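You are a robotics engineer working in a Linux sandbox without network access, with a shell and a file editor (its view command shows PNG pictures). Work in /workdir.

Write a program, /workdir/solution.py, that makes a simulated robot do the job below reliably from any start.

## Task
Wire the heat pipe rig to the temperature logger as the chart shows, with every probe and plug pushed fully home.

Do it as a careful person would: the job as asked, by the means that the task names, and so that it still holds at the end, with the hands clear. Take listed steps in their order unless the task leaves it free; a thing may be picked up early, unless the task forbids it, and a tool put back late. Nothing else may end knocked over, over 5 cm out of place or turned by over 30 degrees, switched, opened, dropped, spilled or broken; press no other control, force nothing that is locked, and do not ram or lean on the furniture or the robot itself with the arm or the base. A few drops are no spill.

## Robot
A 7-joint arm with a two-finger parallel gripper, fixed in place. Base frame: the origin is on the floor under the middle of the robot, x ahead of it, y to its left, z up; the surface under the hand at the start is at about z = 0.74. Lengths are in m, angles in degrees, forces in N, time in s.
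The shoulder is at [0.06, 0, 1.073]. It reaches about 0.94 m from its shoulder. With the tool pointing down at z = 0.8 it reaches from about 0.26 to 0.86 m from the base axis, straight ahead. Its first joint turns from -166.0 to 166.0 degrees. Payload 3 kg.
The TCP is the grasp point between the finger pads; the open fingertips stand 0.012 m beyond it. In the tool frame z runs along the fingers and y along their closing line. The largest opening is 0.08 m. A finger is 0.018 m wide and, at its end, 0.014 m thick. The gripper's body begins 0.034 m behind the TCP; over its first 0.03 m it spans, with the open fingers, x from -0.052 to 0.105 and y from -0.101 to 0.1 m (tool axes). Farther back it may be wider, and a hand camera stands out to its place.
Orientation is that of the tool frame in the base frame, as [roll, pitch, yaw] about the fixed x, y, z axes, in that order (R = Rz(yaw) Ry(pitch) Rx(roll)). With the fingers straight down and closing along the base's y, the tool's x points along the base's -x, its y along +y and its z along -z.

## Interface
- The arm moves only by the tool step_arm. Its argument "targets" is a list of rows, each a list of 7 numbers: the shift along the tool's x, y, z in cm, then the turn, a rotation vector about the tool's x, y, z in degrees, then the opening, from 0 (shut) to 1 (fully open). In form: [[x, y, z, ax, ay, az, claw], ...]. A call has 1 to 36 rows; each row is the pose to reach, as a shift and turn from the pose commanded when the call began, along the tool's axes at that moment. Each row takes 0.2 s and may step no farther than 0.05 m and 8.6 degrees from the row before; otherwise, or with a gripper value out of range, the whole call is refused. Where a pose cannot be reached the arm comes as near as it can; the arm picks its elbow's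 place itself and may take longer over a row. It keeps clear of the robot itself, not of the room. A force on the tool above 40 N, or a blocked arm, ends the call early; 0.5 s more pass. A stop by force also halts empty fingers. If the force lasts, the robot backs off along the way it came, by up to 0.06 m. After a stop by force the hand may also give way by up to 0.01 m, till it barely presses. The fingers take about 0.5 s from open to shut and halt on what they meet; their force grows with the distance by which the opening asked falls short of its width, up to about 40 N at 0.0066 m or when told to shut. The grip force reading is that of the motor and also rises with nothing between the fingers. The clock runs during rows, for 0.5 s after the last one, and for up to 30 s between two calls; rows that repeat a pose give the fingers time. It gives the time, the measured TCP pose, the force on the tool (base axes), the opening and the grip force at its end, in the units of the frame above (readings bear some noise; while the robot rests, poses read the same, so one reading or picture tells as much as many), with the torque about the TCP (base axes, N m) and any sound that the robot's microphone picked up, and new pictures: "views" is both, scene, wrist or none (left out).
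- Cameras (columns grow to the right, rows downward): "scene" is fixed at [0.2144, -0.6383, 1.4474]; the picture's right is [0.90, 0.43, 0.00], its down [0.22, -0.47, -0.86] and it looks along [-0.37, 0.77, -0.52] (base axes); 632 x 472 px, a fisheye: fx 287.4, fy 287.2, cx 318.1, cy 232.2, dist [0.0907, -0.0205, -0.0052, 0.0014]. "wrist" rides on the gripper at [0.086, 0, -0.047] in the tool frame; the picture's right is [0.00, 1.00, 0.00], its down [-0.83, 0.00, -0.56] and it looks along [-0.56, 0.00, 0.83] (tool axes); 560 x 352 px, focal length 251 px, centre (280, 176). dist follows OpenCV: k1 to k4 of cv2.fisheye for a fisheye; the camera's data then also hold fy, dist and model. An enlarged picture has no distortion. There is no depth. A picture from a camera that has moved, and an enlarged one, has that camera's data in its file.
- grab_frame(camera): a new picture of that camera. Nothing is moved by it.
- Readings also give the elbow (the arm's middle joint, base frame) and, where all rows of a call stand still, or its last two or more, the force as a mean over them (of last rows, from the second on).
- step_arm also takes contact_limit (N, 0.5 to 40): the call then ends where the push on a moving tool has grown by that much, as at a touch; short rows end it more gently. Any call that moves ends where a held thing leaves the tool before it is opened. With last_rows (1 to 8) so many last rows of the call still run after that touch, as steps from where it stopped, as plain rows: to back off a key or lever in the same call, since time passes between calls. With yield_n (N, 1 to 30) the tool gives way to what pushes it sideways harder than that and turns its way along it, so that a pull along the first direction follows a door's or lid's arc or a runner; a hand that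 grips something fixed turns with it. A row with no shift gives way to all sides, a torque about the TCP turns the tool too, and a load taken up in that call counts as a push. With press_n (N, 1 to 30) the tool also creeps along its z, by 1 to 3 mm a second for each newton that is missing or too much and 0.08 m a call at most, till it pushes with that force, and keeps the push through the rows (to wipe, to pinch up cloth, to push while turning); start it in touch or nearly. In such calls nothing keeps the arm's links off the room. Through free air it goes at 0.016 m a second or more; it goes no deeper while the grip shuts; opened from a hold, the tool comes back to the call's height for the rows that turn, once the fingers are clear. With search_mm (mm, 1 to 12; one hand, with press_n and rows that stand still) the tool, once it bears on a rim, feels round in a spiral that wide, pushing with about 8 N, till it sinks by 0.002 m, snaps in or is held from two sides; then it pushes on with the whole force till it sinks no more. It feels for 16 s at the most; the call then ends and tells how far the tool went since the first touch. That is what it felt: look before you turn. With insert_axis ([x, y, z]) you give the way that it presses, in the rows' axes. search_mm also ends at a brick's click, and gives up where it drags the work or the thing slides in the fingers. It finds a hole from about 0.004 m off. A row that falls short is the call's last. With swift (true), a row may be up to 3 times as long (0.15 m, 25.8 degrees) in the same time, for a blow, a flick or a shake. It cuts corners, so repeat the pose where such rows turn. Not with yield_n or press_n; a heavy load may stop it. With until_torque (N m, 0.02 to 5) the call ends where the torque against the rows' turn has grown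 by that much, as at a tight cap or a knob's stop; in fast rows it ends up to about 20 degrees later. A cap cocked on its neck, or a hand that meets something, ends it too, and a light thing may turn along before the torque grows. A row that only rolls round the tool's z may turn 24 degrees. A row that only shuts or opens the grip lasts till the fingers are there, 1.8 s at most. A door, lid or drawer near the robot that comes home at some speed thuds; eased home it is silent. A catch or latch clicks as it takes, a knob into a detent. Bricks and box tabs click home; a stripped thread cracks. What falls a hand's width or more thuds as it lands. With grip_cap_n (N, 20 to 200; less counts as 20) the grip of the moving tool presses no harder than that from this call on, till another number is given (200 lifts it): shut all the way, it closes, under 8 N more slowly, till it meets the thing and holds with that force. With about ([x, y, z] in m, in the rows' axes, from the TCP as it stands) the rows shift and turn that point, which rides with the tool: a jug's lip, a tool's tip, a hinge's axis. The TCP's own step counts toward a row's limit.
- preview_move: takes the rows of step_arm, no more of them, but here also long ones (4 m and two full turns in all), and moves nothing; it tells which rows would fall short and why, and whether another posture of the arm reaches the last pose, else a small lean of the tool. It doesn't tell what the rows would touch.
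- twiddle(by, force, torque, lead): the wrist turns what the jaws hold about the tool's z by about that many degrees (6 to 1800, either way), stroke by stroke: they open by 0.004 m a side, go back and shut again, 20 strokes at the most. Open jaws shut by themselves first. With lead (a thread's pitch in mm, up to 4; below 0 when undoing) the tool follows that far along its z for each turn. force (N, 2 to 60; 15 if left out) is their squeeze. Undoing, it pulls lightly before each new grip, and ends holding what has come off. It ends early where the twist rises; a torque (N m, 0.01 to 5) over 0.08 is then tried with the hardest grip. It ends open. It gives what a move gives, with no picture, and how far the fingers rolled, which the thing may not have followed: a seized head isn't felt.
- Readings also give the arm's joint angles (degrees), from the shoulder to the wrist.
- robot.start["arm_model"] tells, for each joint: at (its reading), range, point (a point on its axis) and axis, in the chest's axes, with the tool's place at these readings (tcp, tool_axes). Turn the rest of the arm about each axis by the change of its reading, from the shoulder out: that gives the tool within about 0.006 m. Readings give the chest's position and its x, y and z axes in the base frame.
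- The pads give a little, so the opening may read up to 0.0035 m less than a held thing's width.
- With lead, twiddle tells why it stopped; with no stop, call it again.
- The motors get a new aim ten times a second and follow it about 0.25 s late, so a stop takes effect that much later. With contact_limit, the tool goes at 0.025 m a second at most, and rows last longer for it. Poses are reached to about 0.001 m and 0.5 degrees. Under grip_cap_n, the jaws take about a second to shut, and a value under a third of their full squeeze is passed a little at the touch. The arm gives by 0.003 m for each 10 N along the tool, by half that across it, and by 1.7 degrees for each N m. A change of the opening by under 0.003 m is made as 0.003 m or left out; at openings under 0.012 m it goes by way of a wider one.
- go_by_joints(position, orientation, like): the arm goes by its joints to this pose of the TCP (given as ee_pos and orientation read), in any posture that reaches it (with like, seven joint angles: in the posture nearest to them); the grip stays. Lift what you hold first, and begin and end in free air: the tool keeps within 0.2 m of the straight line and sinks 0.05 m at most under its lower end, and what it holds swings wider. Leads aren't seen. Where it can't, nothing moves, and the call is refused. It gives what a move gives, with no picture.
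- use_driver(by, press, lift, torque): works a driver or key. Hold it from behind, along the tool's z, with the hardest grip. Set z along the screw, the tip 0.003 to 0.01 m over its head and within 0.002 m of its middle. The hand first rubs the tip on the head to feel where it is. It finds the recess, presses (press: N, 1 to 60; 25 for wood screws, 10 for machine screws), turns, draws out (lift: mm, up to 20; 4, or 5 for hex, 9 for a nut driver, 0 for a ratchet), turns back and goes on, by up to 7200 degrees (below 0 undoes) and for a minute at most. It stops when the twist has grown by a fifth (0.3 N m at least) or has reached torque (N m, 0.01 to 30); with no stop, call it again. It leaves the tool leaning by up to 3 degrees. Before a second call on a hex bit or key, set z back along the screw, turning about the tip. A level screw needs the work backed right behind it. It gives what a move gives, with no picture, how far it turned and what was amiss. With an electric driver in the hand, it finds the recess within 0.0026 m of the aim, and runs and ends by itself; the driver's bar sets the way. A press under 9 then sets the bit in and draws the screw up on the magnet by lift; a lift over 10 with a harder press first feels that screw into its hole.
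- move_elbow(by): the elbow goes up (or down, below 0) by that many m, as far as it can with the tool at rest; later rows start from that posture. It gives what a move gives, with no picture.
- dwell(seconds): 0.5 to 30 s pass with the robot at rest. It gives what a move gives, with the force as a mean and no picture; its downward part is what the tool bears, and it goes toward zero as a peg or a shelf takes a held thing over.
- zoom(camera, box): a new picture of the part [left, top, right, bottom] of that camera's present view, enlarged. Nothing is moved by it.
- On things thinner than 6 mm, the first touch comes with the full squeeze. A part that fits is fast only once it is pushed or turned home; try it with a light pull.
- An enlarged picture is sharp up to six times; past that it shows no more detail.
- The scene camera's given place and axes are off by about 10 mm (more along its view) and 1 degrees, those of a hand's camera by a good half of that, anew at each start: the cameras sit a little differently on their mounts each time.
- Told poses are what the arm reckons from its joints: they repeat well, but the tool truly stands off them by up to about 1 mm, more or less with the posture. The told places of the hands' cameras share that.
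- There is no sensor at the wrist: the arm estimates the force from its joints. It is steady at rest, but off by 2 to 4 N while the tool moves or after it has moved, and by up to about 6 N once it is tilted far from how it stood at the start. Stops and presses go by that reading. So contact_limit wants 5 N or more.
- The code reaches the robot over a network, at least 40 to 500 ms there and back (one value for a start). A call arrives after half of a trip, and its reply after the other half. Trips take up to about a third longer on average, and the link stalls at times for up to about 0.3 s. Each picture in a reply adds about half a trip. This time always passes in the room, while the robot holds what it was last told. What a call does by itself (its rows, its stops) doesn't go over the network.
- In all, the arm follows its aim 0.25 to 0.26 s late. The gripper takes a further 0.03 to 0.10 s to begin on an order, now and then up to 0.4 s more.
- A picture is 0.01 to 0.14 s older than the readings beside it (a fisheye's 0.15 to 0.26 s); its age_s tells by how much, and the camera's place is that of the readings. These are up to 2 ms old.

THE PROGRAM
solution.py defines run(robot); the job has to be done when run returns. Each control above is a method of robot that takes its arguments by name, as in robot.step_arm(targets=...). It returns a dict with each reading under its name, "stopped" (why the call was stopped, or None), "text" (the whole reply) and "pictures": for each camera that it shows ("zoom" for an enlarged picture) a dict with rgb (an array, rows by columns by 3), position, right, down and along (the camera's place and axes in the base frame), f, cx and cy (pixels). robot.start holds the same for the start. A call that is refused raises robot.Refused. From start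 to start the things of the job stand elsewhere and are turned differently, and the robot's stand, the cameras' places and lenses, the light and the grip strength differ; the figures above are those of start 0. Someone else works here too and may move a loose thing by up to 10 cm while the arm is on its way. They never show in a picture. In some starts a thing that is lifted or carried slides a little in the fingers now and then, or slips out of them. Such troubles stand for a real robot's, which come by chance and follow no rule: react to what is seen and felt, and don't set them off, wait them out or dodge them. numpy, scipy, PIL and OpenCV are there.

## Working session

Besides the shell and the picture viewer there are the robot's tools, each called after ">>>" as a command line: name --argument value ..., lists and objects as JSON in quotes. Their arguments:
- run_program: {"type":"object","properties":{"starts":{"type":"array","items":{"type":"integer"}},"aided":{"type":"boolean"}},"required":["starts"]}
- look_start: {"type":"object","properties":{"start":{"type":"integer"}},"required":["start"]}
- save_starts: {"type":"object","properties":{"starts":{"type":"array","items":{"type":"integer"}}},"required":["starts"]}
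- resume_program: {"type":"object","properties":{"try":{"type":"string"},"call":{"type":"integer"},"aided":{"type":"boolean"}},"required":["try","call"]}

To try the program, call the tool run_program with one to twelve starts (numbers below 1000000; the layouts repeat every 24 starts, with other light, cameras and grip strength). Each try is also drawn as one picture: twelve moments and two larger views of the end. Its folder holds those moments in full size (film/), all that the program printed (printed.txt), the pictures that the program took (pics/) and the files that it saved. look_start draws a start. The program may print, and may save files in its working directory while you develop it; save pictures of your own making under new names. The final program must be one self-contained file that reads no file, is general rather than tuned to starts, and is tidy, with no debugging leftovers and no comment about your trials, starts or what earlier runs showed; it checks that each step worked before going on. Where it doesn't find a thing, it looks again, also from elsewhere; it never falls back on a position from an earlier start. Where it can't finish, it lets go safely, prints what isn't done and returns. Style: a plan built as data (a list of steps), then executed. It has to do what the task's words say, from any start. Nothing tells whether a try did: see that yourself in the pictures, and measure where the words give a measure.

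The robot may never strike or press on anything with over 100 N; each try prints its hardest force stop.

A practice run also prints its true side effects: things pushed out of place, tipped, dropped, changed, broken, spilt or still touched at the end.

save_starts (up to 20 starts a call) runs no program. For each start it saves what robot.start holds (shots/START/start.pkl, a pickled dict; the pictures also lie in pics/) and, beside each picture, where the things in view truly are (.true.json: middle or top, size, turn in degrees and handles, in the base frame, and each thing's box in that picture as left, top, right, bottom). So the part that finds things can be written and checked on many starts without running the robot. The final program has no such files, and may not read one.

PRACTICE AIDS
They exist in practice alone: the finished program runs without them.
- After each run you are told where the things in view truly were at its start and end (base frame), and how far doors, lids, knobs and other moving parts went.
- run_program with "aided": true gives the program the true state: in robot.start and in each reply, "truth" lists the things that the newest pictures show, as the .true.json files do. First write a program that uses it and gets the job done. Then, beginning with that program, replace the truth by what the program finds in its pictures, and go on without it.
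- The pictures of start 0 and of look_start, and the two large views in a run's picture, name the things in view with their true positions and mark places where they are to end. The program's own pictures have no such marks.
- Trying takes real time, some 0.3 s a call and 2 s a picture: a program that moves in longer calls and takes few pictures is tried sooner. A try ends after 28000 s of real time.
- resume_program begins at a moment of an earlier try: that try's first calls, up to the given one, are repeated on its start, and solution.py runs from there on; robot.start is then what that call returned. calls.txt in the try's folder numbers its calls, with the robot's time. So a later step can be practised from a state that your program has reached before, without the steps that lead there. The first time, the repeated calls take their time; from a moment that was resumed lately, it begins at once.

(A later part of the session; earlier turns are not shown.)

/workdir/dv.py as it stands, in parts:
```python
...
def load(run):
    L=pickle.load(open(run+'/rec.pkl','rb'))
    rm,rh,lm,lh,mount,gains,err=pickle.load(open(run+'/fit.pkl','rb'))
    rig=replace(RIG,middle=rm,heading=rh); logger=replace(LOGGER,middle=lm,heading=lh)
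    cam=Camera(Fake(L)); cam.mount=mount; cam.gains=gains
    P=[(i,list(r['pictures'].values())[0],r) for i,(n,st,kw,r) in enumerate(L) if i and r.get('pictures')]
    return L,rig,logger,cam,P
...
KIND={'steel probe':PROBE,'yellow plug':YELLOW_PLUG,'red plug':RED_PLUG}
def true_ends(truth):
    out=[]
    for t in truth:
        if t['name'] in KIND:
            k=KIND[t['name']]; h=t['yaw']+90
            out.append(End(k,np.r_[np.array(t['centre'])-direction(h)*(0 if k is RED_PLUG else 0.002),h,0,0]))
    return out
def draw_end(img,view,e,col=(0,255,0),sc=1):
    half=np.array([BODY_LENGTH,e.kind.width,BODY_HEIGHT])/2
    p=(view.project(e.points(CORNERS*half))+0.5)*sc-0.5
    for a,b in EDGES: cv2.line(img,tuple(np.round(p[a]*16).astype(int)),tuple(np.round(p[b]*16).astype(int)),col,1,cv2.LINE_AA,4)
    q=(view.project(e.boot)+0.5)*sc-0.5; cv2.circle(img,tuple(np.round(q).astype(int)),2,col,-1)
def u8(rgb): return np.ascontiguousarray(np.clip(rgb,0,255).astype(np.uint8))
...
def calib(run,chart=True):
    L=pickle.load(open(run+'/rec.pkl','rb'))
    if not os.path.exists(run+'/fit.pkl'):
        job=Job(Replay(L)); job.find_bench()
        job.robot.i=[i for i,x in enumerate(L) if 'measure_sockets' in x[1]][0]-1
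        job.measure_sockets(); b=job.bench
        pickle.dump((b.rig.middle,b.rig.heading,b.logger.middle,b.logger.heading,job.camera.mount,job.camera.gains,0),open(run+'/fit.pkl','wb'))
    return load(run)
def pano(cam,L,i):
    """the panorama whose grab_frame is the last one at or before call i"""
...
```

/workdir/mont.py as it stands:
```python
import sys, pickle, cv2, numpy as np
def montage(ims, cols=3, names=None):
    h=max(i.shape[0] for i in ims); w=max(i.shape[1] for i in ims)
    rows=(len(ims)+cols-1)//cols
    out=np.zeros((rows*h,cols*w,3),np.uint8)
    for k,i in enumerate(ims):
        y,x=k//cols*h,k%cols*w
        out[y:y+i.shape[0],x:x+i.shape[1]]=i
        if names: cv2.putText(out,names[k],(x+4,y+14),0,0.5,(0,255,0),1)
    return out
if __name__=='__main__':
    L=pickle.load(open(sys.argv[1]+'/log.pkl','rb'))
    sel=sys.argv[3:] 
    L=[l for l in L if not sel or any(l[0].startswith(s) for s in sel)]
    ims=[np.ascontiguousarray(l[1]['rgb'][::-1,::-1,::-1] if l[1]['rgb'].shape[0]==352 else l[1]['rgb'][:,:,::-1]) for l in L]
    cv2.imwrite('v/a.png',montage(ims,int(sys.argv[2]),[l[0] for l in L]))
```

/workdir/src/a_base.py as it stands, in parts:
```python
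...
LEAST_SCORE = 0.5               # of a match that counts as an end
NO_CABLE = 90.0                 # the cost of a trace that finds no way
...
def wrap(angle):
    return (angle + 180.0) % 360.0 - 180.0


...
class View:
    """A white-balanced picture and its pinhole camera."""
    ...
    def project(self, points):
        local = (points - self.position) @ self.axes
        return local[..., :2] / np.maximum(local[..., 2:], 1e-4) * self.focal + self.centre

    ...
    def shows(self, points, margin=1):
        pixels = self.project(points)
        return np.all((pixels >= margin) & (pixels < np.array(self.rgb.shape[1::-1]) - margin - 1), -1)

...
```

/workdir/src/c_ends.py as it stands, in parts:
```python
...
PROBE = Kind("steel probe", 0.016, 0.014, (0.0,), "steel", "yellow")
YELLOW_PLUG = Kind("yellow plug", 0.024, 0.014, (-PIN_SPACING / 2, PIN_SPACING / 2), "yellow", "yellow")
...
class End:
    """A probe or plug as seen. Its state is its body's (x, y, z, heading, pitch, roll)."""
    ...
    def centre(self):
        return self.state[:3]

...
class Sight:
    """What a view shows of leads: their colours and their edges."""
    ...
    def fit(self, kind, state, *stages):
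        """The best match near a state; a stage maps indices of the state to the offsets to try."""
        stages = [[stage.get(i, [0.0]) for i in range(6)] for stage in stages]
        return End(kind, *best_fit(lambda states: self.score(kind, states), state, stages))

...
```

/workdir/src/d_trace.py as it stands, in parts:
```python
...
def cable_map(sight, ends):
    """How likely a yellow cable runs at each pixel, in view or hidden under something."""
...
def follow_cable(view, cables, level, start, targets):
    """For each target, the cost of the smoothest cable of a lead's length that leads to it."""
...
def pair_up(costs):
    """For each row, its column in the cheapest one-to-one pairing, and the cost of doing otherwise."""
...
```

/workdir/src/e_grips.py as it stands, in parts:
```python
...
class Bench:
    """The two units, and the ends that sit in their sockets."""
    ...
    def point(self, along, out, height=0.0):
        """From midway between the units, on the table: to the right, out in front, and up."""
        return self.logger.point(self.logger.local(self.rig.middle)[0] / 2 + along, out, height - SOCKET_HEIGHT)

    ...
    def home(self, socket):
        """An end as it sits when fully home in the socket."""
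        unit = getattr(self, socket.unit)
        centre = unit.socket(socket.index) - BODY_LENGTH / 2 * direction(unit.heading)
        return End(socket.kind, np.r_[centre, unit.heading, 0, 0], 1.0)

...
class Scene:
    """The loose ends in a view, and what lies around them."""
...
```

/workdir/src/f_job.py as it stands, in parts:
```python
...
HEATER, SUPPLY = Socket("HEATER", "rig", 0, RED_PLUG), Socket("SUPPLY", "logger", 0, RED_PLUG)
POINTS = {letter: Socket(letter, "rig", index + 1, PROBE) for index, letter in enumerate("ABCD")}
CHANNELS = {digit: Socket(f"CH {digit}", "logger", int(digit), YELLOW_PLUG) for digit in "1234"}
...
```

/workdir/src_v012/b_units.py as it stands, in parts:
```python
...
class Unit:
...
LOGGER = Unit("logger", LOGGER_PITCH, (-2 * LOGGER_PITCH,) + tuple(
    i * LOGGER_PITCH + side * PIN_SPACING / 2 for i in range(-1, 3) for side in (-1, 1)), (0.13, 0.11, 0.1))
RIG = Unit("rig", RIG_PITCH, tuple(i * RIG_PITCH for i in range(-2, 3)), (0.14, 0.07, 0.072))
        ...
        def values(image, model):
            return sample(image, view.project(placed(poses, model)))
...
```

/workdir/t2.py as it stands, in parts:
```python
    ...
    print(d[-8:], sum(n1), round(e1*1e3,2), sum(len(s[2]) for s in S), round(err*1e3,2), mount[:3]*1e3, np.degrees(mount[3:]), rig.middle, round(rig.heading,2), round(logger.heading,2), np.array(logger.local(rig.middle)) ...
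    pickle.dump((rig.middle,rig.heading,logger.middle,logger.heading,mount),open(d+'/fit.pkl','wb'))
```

View /workdir/v/a.png

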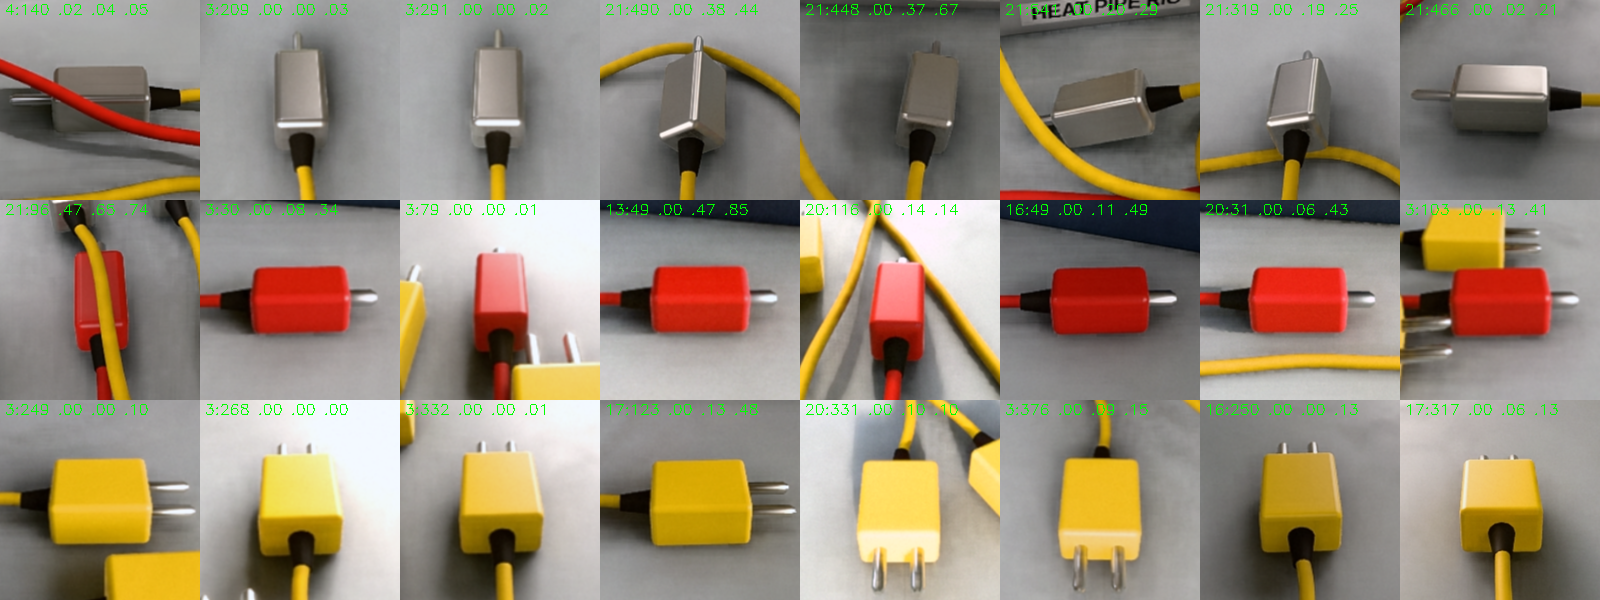

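```bash
cd /workdir && cut -c1-140 runs/015_start20/printed.txt; python - <<'E'
from dv import *
from mont import montage
L,rig,logger,cam,P=calib('runs/015_start20')
ks=[i for i,x in enumerate(L) if x[0]=='grab_frame' and 'panorama' in x[1]]
print(ks)
ims=[]
for k in ks[6:18]:
    v,t=pano(cam,L,k)
    ims.append(cv2.resize(u8(v.rgb[::-1,::-1][280:900,250:1450])[:,:,::-1],None,fx=0.45,fy=0.45,interpolation=cv2.INTER_AREA))
cv2.imwrite('v/a.png',montage(ims,3,[str(k) for k in ks[6:18]]))
E
```

```text
The chart reads: HEATER to SUPPLY, A to CH 2, B to CH 1, C to CH 4, D to CH 3
moved red plug -90 0 0.0 [0.143 0.055] [0.143 0.16 ]
moved yellow plug -90 0 0.0 [0.319 0.051] [0.364 0.16 ]
moved steel probe 90 5 0.0 [-0.282  0.04 ] [-0.327  0.161]
HEATER miss [ 0.8 -0.5 -0.7] 5.0 True -> 0.8 26 True 
SUPPLY miss [-2.6 -0.1 -0.5] 23.0 True -> -2.6 24 True 
   costs [[90, 5, 90, 90], [4, 90, 28, 31], [90, 90, 3, 90], [29, 27, 90, 4], [90, 90, 90, 90]] [107.  52. 102.  52.   0.]
A miss [ 1.6 -0.4 -0.2] 5.0 True -> 1.4 29 True 
   costs [[4, 90, 28, 31], [90, 90, 3, 90], [31, 29, 90, 5], [90, 90, 90, 90], [90, 6, 90, 90]] [103. 127. 103.   0. 149.]
CH 2 miss [-0.4 -0.4 -0.6] 23.0 True -> -0.4 25 True 
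   costs [[90, 3, 90], [3, 28, 30], [30, 90, 5], [90, 90, 90]] [127. 102. 102.   0.]
B miss [-0.2 -0.4 -0.6] 5.0 True -> -0.2 26 True 
   costs [[27, 20, 9], [3, 90, 90], [90, 90, 90], [90, 7, 9]] [ 14. 128.   0.  14.]
moved yellow plug -90 0 0.05 [0.277 0.157] [0.322 0.2  ]
   costs [[29, 7], [4, 90], [90, 10]] [ 0. 47. 20.]
Trying again: the fingers met something beside the yellow plug.
   costs [[27, 7, 15], [3, 90, 90], [90, 90, 90], [90, 9, 10]] [  8. 127.   0.   8.]
moved yellow plug -90 0 0.05 [0.284 0.155] [0.329 0.192]
   costs [[28, 6], [3, 90], [90, 11]] [ 0. 48. 19.]
moved yellow plug -90 10 0.0 [0.3   0.147] [0.315 0.184]
   costs [[3, 27, 6], [90, 3, 90], [90, 90, 90], [10, 90, 8]] [  5. 125.   0.   5.]
Trying again: the fingers met something beside the yellow plug.
   costs [[4, 28, 6], [90, 3, 90], [90, 90, 90], [90, 90, 90], [10, 90, 8]] [  4. 128.   0.   0.   4.]
moved yellow plug -90 0 0.05 [0.301 0.158] [0.361 0.16 ]
Trying again: the arm was held up (stopped in row 7: the force on the tool passed its limit at 41 N (the readings are from after the stop); 
   costs [[5, 28, 7], [90, 3, 90], [90, 90, 90], [11, 90, 10]] [  4. 127.   0.   4.]
moved yellow plug -90 0 0.0 [0.302 0.16 ] [0.302 0.176]
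   costs [[4, 28, 8], [90, 4, 90], [90, 90, 90], [11, 90, 8]] [  7. 127.   0.   7.]
CH 1 miss [ 0.  -0.4  0.5] 23.0 True -> 0.0 25 True 
   costs [[4, 28], [90, 3], [90, 90]] [103. 127.   0.]
C miss [ 1.5 -0.4 -0.9] 5.0 True -> 1.5 29 True 
   costs [[90, 3], [90, 90], [7, 90]] [127.   0. 148.]
CH 4 miss [-1.  -0.3 -0.4] 23.0 True -> -1.0 25 True 
   costs [[3], [90]] [125.   0.]
D miss [ 2.7 -0.2  0.2] 5.0 True -> 2.5 34 True 
   costs [[90], [9]] [  0. 146.]
CH 3 miss [-1.1 -0.3 -0.2] 23.0 True -> -1.1 26 True 
HEATER:-0.1/0.76 A:-0.1/0.60 B:-1.0/0.63 C:0.2/0.55 D:-0.1/0.56 SUPPLY:-0.1/0.75 CH 2:-0.1/0.81 CH 1:-0.1/0.79 CH 4:-0.1/0.81 CH 3:-0.1/0.82
All five leads are wired, with every end home.
[22, 41, 59, 78, 86, 107, 130, 151, 174, 196, 221, 237, 261, 284, 304, 323, 343, 366, 388, 411, 433]
```

View /workdir/v/a.png

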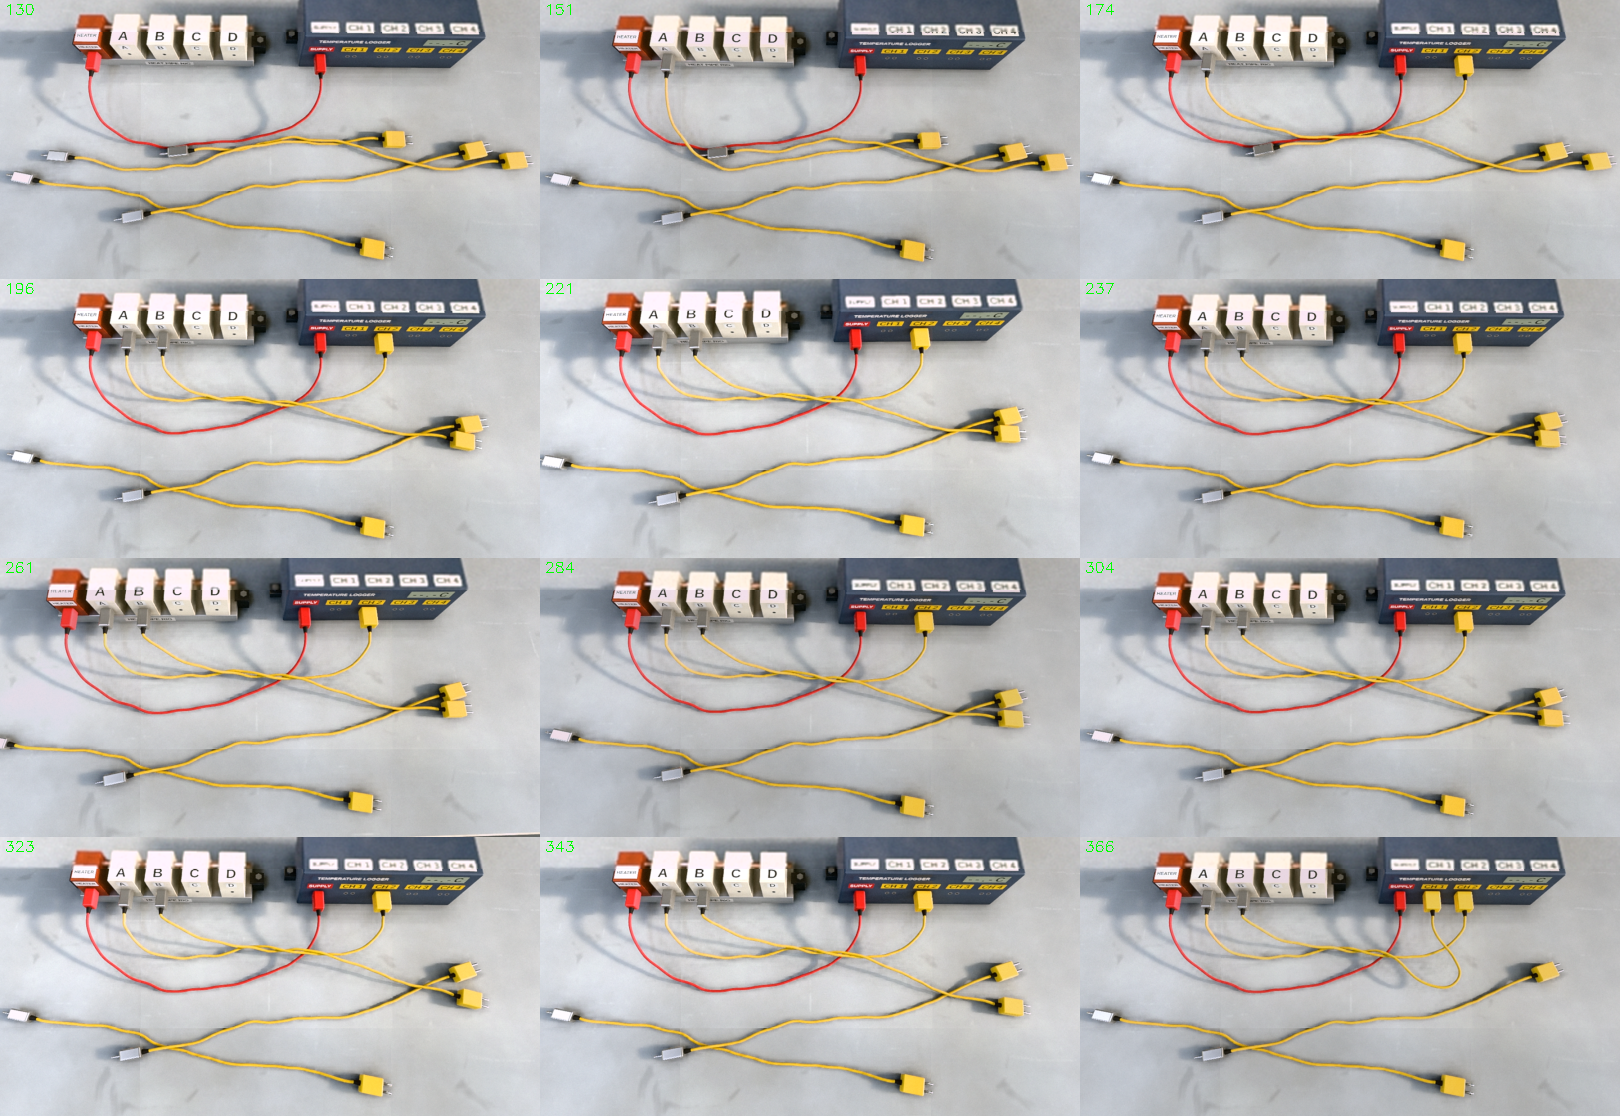

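```bash
cd /workdir && cat > t17.py <<'E'
"""pairing margins against truth over all recorded surveys; caches scenes"""
from dv import *
out=[]
for run in sys.argv[1:]:
    if not os.path.exists(run+'/rec.pkl'): continue
    L,rig,logger,cam,P=calib(run)
    ks=[i for i,x in enumerate(L) if x[0]=='grab_frame' and 'panorama' in x[1]][:22]
    last=None
    for k in ks:
        v,t=pano(cam,L,k); b=Bench(rig,logger)
        if not t: continue
        leads=[];cur=None
        for x in t:
            if x['name'].endswith('lead'): cur=[]; leads.append(cur)
            elif x['name'] in KIND: cur.append(true_ends([x])[0])
        socks=[HEATER,SUPPLY,*POINTS.values(),*CHANNELS.values()]
        waiting=[]
        for l in leads:
            ss=[[s for s in socks if s.kind is e.kind and np.linalg.norm(b.home(s).centre-e.centre)<0.006] for e in l]
            for s in sum(ss,[]): b.seated[s]=b.home(s)
            if sum(map(len,ss))==1: waiting.append(b.seated[sum(ss,[])[0]])
        sc=Scene(b,Sight(v,b.point(0,0.15)))
        probes,plugs=([e for e in sc.ends+waiting if e.kind is kind] for kind in (PROBE,YELLOW_PLUG))
        def owner(e):
            d=[min([np.linalg.norm(x.centre[:2]-e.centre[:2]) for x in l if x.kind is e.kind],default=9) for l in leads]
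            return int(np.argmin(d)) if min(d)<0.015 else -1
        if len(probes)<2 and len(plugs)<2: continue
        sight=sc.sight
        out.append(dict(run=run,k=k,table=b.table,ends=sc.ends,probes=probes,plugs=plugs,po=[owner(e) for e in probes],qo=[owner(e) for e in plugs],mm=sight.millimetre,
             view=(v.position,v.axes,v.focal,v.centre),jpg=cv2.imencode('.png',u8(v.rgb))[1],truth=[[ (e.kind.name,e.state) for e in l] for l in leads],nseat=len(b.seated)))
    del L,P
def conv(d):
    for key in ('ends','probes','plugs'): d[key]=[(e.kind.name,e.state,e.score) for e in d[key]]
    return d
pickle.dump([conv(d) for d in out],open('v/surveys.pkl','wb')); print(len(out))
E
timeout 575 python t17.py runs/015_start{3,4,7,8,13,16,17,20,21} 2>&1 | tail -3; du -h v/surveys.pkl
```

```text
147
274M	v/surveys.pkl
```

```bash
cd /workdir && cat > t18.py <<'E'
from dv import *
import time
S=pickle.load(open('v/surveys.pkl','rb'))
def mk(d):
    v=View(cv2.imdecode(d['jpg'],1).astype(np.float32),*d['view'])
    E={k:[End(KIND[n],s,sc) for n,s,sc in d[k]] for k in ('ends','probes','plugs')}
    return v,E
if __name__=='__main__':
  res=[]; t0=time.time()
  for n,d in enumerate(S):
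    v,E=mk(d); spot=E['plugs'][0].centre if E['plugs'] else E['probes'][0].centre
    if not E['plugs'] or not E['probes']: continue
    sight=Sight(v,spot); cab=cable_map(sight,E['ends'])
    costs=np.array([follow_cable(v,cab,d['table']+0.003,p,E['plugs']) for p in E['probes']])
    unp=[[NO_CABLE+100*(p.score-LEAST_SCORE-0.1)]*len(E['probes']) for p in E['probes']]
    cols,m=pair_up(np.c_[costs,unp])
    for i,(c,mg) in enumerate(zip(cols,m)):
        if c<len(E['plugs']):
            ok=d['po'][i]==d['qo'][c]!=-1; res.append((mg,ok,costs[i,c]))
            if not ok or mg<15: print(n,d['run'][5:],d['k'],'ok' if ok else 'WRONG',round(mg,1),round(costs[i,c]),d['po'][i],d['qo'][c],'seated' if E['probes'][i].score==1 else '')
  print(len(res),sum(not r[1] for r in res),time.time()-t0)
E
timeout 575 python t18.py | tail -70
```

```text
10 015_start3 201 ok 7.6 5 3 3 
11 015_start3 219 ok 7.3 5 2 2 
11 015_start3 219 ok 7.3 5 3 3 
12 015_start3 241 ok 7.4 4 2 2 
12 015_start3 241 ok 7.4 5 3 3 
12 015_start3 241 ok 12.3 8 1 1 seated
13 015_start3 259 ok 8.3 5 2 2 
13 015_start3 259 ok 8.3 5 3 3 
14 015_start3 282 ok 7.3 5 2 2 
14 015_start3 282 ok 7.3 5 3 3 
16 015_start3 323 ok 14.0 4 2 2 
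16 015_start3 323 ok 14.0 46 3 3 seated
20 015_start4 22 WRONG 24.7 58 -1 4 
21 015_start4 40 WRONG 26.7 56 -1 4 
22 015_start4 58 WRONG 33.2 25 -1 3 
23 015_start4 66 WRONG 28.4 28 -1 3 
24 015_start4 88 WRONG 57.1 25 -1 3 
26 015_start4 129 WRONG 25.4 31 -1 3 
27 015_start4 154 WRONG 28.4 56 -1 4 
29 015_start4 200 WRONG 25.8 56 -1 4 
31 015_start4 249 WRONG 24.6 56 -1 4 
69 015_start13 129 ok 14.4 6 2 2 
69 015_start13 129 ok 14.4 6 4 4 
71 015_start13 175 ok 10.9 6 4 4 
71 015_start13 175 ok 10.9 8 2 2 
74 015_start13 241 ok 12.6 8 4 4 seated
89 015_start17 21 ok 6.3 4 3 3 
89 015_start17 21 ok 6.3 4 4 4 
90 015_start17 39 ok 6.7 4 3 3 
90 015_start17 39 ok 6.7 4 4 4 
91 015_start17 47 ok 6.5 4 3 3 
91 015_start17 47 ok 6.5 4 4 4 
92 015_start17 69 ok 6.4 3 3 3 
92 015_start17 69 ok 6.4 4 4 4 
93 015_start17 92 ok 7.1 4 3 3 
93 015_start17 92 ok 7.1 4 4 4 
94 015_start17 115 ok 5.6 3 3 3 
94 015_start17 115 ok 5.6 5 4 4 
95 015_start17 133 ok 6.0 4 3 3 
95 015_start17 133 ok 6.0 4 4 4 
96 015_start17 157 ok 7.0 4 3 3 
96 015_start17 157 ok 7.0 4 4 4 
97 015_start17 176 ok 6.0 3 3 3 
97 015_start17 176 ok 6.0 4 4 4 
98 015_start17 198 ok 6.4 3 3 3 
98 015_start17 198 ok 6.4 3 4 4 
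99 015_start17 221 ok 5.4 3 3 3 
99 015_start17 221 ok 5.4 4 4 4 
113 015_start20 196 WRONG 13.3 9 3 2 
113 015_start20 196 ok 13.3 8 2 2 seated
115 015_start20 237 WRONG 8.2 7 3 2 
115 015_start20 237 ok 8.2 9 2 2 seated
117 015_start20 284 ok 3.9 3 3 3 
117 015_start20 284 ok 3.9 7 2 2 seated
118 015_start20 304 ok 4.0 4 3 3 
118 015_start20 304 ok 4.0 7 2 2 seated
119 015_start20 323 ok 4.9 4 3 3 
119 015_start20 323 ok 4.9 9 2 2 seated
120 015_start20 343 ok 7.4 4 3 3 
120 015_start20 343 ok 7.4 9 2 2 seated
138 015_start21 311 WRONG 17.5 53 3 2 
139 015_start21 343 ok 0.0 90 3 3 
140 015_start21 374 ok 14.7 4 4 4 
140 015_start21 374 ok 0.0 90 3 3 
141 015_start21 393 ok 0.0 90 3 3 
142 015_start21 411 WRONG 27.7 23 -1 3 
143 015_start21 440 ok 3.8 45 3 3 
144 015_start21 458 ok 0.0 90 3 3 
145 015_start21 482 WRONG 35.4 52 3 2 
458 14 320.33929896354675
```

```bash
cd /workdir && cat > t19.py <<'E'
from t18 import *
from mont import montage
ims=[]
for n in map(int,sys.argv[1:]):
    d=S[n]; v,E=mk(d); im=u8(v.rgb)
    for l in d['truth']:
        for name,s in l: draw_end(im,v,End(KIND[name],s),(255,0,255))
    for e in E['ends']: draw_end(im,v,e)
    im=np.ascontiguousarray(im[::-1,::-1,::-1])
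    for e in E['ends']:
        p=np.array(im.shape[1::-1])-v.project(e.centre); cv2.putText(im,f'{e.kind.name[0]}{e.score:.2f}',(int(p[0])-20,int(p[1])-25),0,0.6,(255,0,0),2)
    ims.append(im[330:900,150:1650])
cv2.imwrite('v/a.png',np.vstack(ims))
E
python t19.py 20 24 113; cut -c1-150 runs/015_start4/printed.txt | head -20
```

```text
The chart reads: HEATER to SUPPLY, A to CH 2, B to CH 1, C to CH 4, D to CH 3
solution.py:693: RuntimeWarning: invalid value encountered in log
  light = np.log(rgb + 25)
moved red plug 90 0 0.0 [-0.298  0.036] [-0.298  0.161]
moved red plug -90 0 0.0 [0.195 0.03 ] [0.24  0.168]
HEATER miss [ 0.7 -0.5 -1.1] 5.0 True -> 0.4 23 True 
moved red plug -90 0 0.0 [0.157 0.166] [0.202 0.16 ]
SUPPLY miss [-1.3 -0.2 -1.5] 23.0 False -> -3.0 19 True 
   costs [[90, 90, 90, 4], [5, 90, 51, 39], [90, 56, 31, 90]] [86. 71. 25.]
moved steel probe 90 0 0.0 [-0.194  0.101] [-0.209  0.169]
   costs [[90, 3, 90, 74], [90, 90, 90, 6], [90, 41, 7, 30], [56, 28, 90, 90], [90, 90, 90, 90]] [ 33. 126.  99.  28.   0.]
A miss [ 1.9 -0.7 -0.7] 5.0 True -> 1.6 34 True 
   costs [[2, 67, 90, 90], [90, 90, 41, 7], [90, 3, 90, 76], [90, 90, 90, 90], [59, 25, 90, 90], [90, 90, 7, 22]] [59. 75. 59.  0.  0. 75.]
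CH 2 miss [-0.9 -0.2 -0.1] 23.0 True -> -0.8 21 True 
   costs [[90, 3, 69], [90, 90, 7], [90, 90, 90], [56, 28, 90]] [ 84. 126.   0.  25.]
B miss [-0.8 -0.6 -0.5] 5.0 True -> -0.9 26 True 
   costs [[3, 67, 90], [90, 3, 63], [90, 90, 90], [90, 37, 13]] [109. 109.   0. 109.]
CH 1 miss [ 2.4 -0.6 -0.1] 23.0 False -> -1.1 21 True 
   costs [[90, 3], [90, 90], [56, 90]] [135.   0.  24.]
C miss [ 4.2 -0.7 -0. ] 5.0 False -> 1.0 30 True 
```

View /workdir/v/a.png

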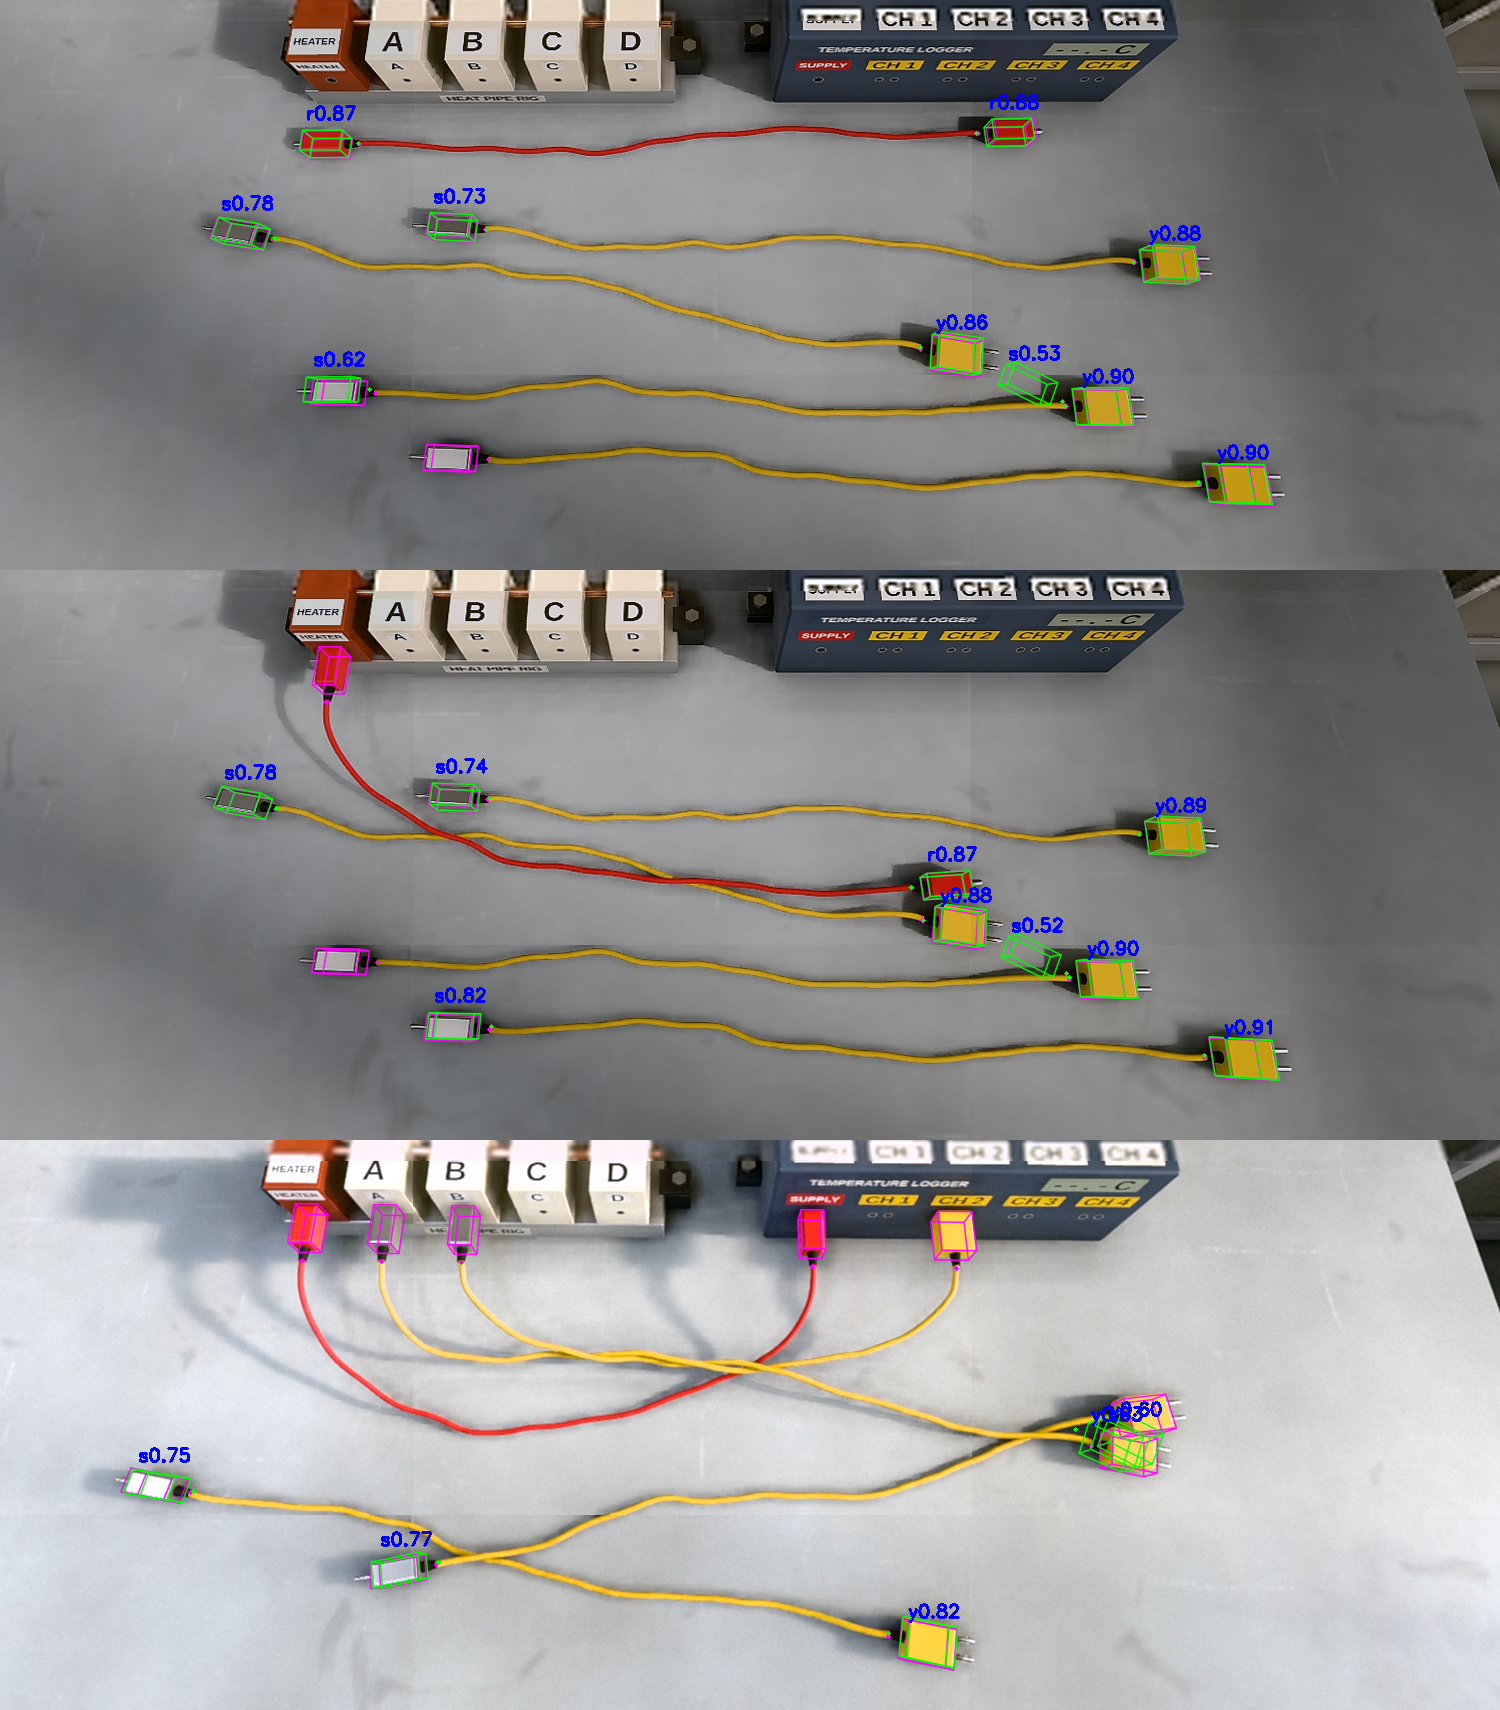

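```bash
cd /workdir && cat > t20.py <<'E'
"""survey detection against truth"""
from t18 import *
from mont import montage
B={}
def bench(d):
    if d['run'] not in B:
        rm,rh,lm,lh,*_=pickle.load(open(d['run']+'/fit.pkl','rb')); B[d['run']]=(replace(RIG,middle=rm,heading=rh),replace(LOGGER,middle=lm,heading=lh))
    b=Bench(*B[d['run']]); T=[End(KIND[n],s) for l in d['truth'] for n,s in l]
    for e in T:
        for s in [HEATER,SUPPLY,*POINTS.values(),*CHANNELS.values()]:
            if s.kind is e.kind and np.linalg.norm(b.home(s).centre-e.centre)<0.006: b.seated[s]=b.home(s)
    return b,[e for e in T if e.centre[2]<0.775]
if __name__=='__main__':
    redo=len(sys.argv)>1; idx=range(len(S)) if not redo else eval(sys.argv[1])
    ims=[];names=[];tot=0;sc=[];t0=time.time()
    for n in idx:
        d=S[n]; v,E=mk(d); b,T=bench(d); ends=Scene(b,Sight(v,b.point(0,0.15))).ends if redo else E['ends']
        good=lambda e,t:e.kind is t.kind and np.linalg.norm(e.centre[:2]-t.centre[:2])<0.006 and abs(wrap(e.heading-t.heading))<15
        bad=[('miss',t) for t in T if not any(good(e,t) for e in ends) and v.shows(t.centre,20)]+[('phan',e) for e in ends if not any(good(e,t) for t in T)]
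        tot+=len(T); sc+=[e.score for e in ends if any(good(e,t) for t in T)]
        for w,e in bad:
            im=u8(v.rgb); 
            for x in ends: draw_end(im,v,x)
            c=v.project(e.centre); ims.append(cv2.resize(cv2.getRectSubPix(im,(130,130),(float(c[0]),float(c[1])))[::-1,::-1,::-1],(195,195))); names.append(f'{n} {w} {e.kind.name[0]} {e.score:.2f} z{e.centre[2]*1000-740:.0f}')
    print(tot,'miss',sum('miss' in x for x in names),'phantom',sum('phan' in x for x in names),np.round(np.percentile(sc,[0,1,5,50]),2),round(time.time()-t0))
    print('; '.join(names)[:2500])
    if ims: st=max(1,-(-len(ims)//48)); cv2.imwrite('v/a.png',montage(ims[::st],8,names[::st]))
E
python t20.py
```

```text
1017 miss 53 phantom 106 [0.58 0.69 0.73 0.83] 6
20 miss s 0.00 z8; 20 phan s 0.54 z8; 20 phan s 0.53 z8; 21 miss s 0.00 z8; 21 phan s 0.53 z8; 21 phan s 0.53 z8; 22 miss s 0.00 z8; 22 miss s 0.00 z8; 22 phan s 0.54 z8; 22 phan s 0.51 z8; 23 miss s 0.00 z8; 23 miss s 0.00 z8; 23 phan s 0.52 z8; 24 miss s 0.00 z8; 24 phan s 0.54 z8; 24 phan s 0.52 z8; 25 phan s 0.54 z8; 25 phan s 0.53 z8; 26 miss s 0.00 z8; 26 miss s 0.00 z8; 26 phan s 0.54 z8; 27 miss s 0.00 z8; 27 phan s 0.54 z8; 27 phan s 0.54 z8; 28 phan s 0.54 z8; 28 phan s 0.54 z8; 29 miss s 0.00 z8; 29 phan s 0.54 z8; 29 phan s 0.52 z8; 30 phan s 0.53 z8; 31 miss s 0.00 z8; 31 phan s 0.54 z8; 31 phan s 0.50 z8; 32 phan s 0.54 z8; 32 phan s 0.51 z8; 33 phan s 0.53 z8; 34 phan s 0.54 z8; 35 miss s 0.00 z8; 35 phan s 0.54 z8; 36 phan s 0.53 z8; 37 phan s 0.53 z8; 38 phan s 0.54 z8; 39 miss s 0.00 z8; 39 phan s 0.51 z8; 40 miss s 0.00 z8; 40 phan s 0.54 z8; 41 phan s 0.53 z8; 42 phan s 0.53 z8; 43 phan s 0.51 z8; 44 phan s 0.53 z8; 45 phan s 0.54 z8; 46 phan s 0.51 z8; 47 phan s 0.51 z8; 48 phan s 0.51 z8; 49 phan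 s 0.50 z8; 51 phan s 0.52 z8; 54 phan s 0.51 z8; 57 phan s 0.51 z8; 58 phan s 0.51 z8; 59 phan s 0.50 z8; 60 phan s 0.51 z8; 62 phan s 0.51 z8; 68 phan s 0.53 z8; 71 phan s 0.51 z8; 74 phan y 0.52 z8; 76 phan y 0.52 z8; 89 phan s 0.54 z8; 90 phan s 0.54 z8; 91 phan s 0.57 z8; 92 phan s 0.54 z8; 93 phan s 0.52 z8; 94 phan s 0.55 z8; 96 phan s 0.54 z8; 97 phan s 0.54 z8; 98 phan s 0.54 z8; 99 phan s 0.53 z8; 100 phan s 0.51 z8; 101 phan s 0.52 z8; 102 phan s 0.54 z8; 103 phan s 0.54 z8; 104 phan s 0.55 z8; 104 phan s 0.54 z8; 105 phan s 0.54 z8; 105 phan s 0.52 z8; 106 phan s 0.54 z8; 107 phan s 0.54 z8; 108 phan s 0.53 z8; 109 phan s 0.55 z8; 110 phan s 0.55 z8; 111 phan s 0.55 z8; 112 phan s 0.55 z8; 113 miss y 0.00 z8; 113 miss y 0.00 z8; 113 phan y 0.63 z8; 113 phan y 0.60 z8; 113 phan s 0.54 z8; 114 miss y 0.00 z8; 114 miss y 0.00 z8; 114 phan y 0.59 z8; 115 miss y 0.00 z8; 115 miss y 0.00 z8; 115 phan y 0.58 z8; 115 phan y 0.58 z8; 115 phan s 0.53 z8; 116 miss y 0.00 z8; 116 miss y 0.00 z8; 116 phan y 0.59 z8; 117 phan s 0.53 z8; 118 phan s 0.54 z8; 118 phan s 0.50 z8; 119 phan s 0.54 z8; 120 phan s 0.53 z8; 121 phan s 0.55 z8; 122 phan s 0.53 z8; 123 phan s 0.54 z8; 124 phan s 0.55 z8; 130 miss s 0.00 z25; 131 miss s 0.00 z25; 132 miss s 0.00 z25; 133 miss s 0.00 z24; 134 miss s 0.00 z23; 135 miss s 0.00 z24; 136 miss s 0.00 z23; 137 miss s 0.00 z23; 138 miss s 0.00 z23; 139 miss s 0.00 z23; 139 miss s 0.00 z8; 139 miss y 0.00 z8; 139 ph
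```

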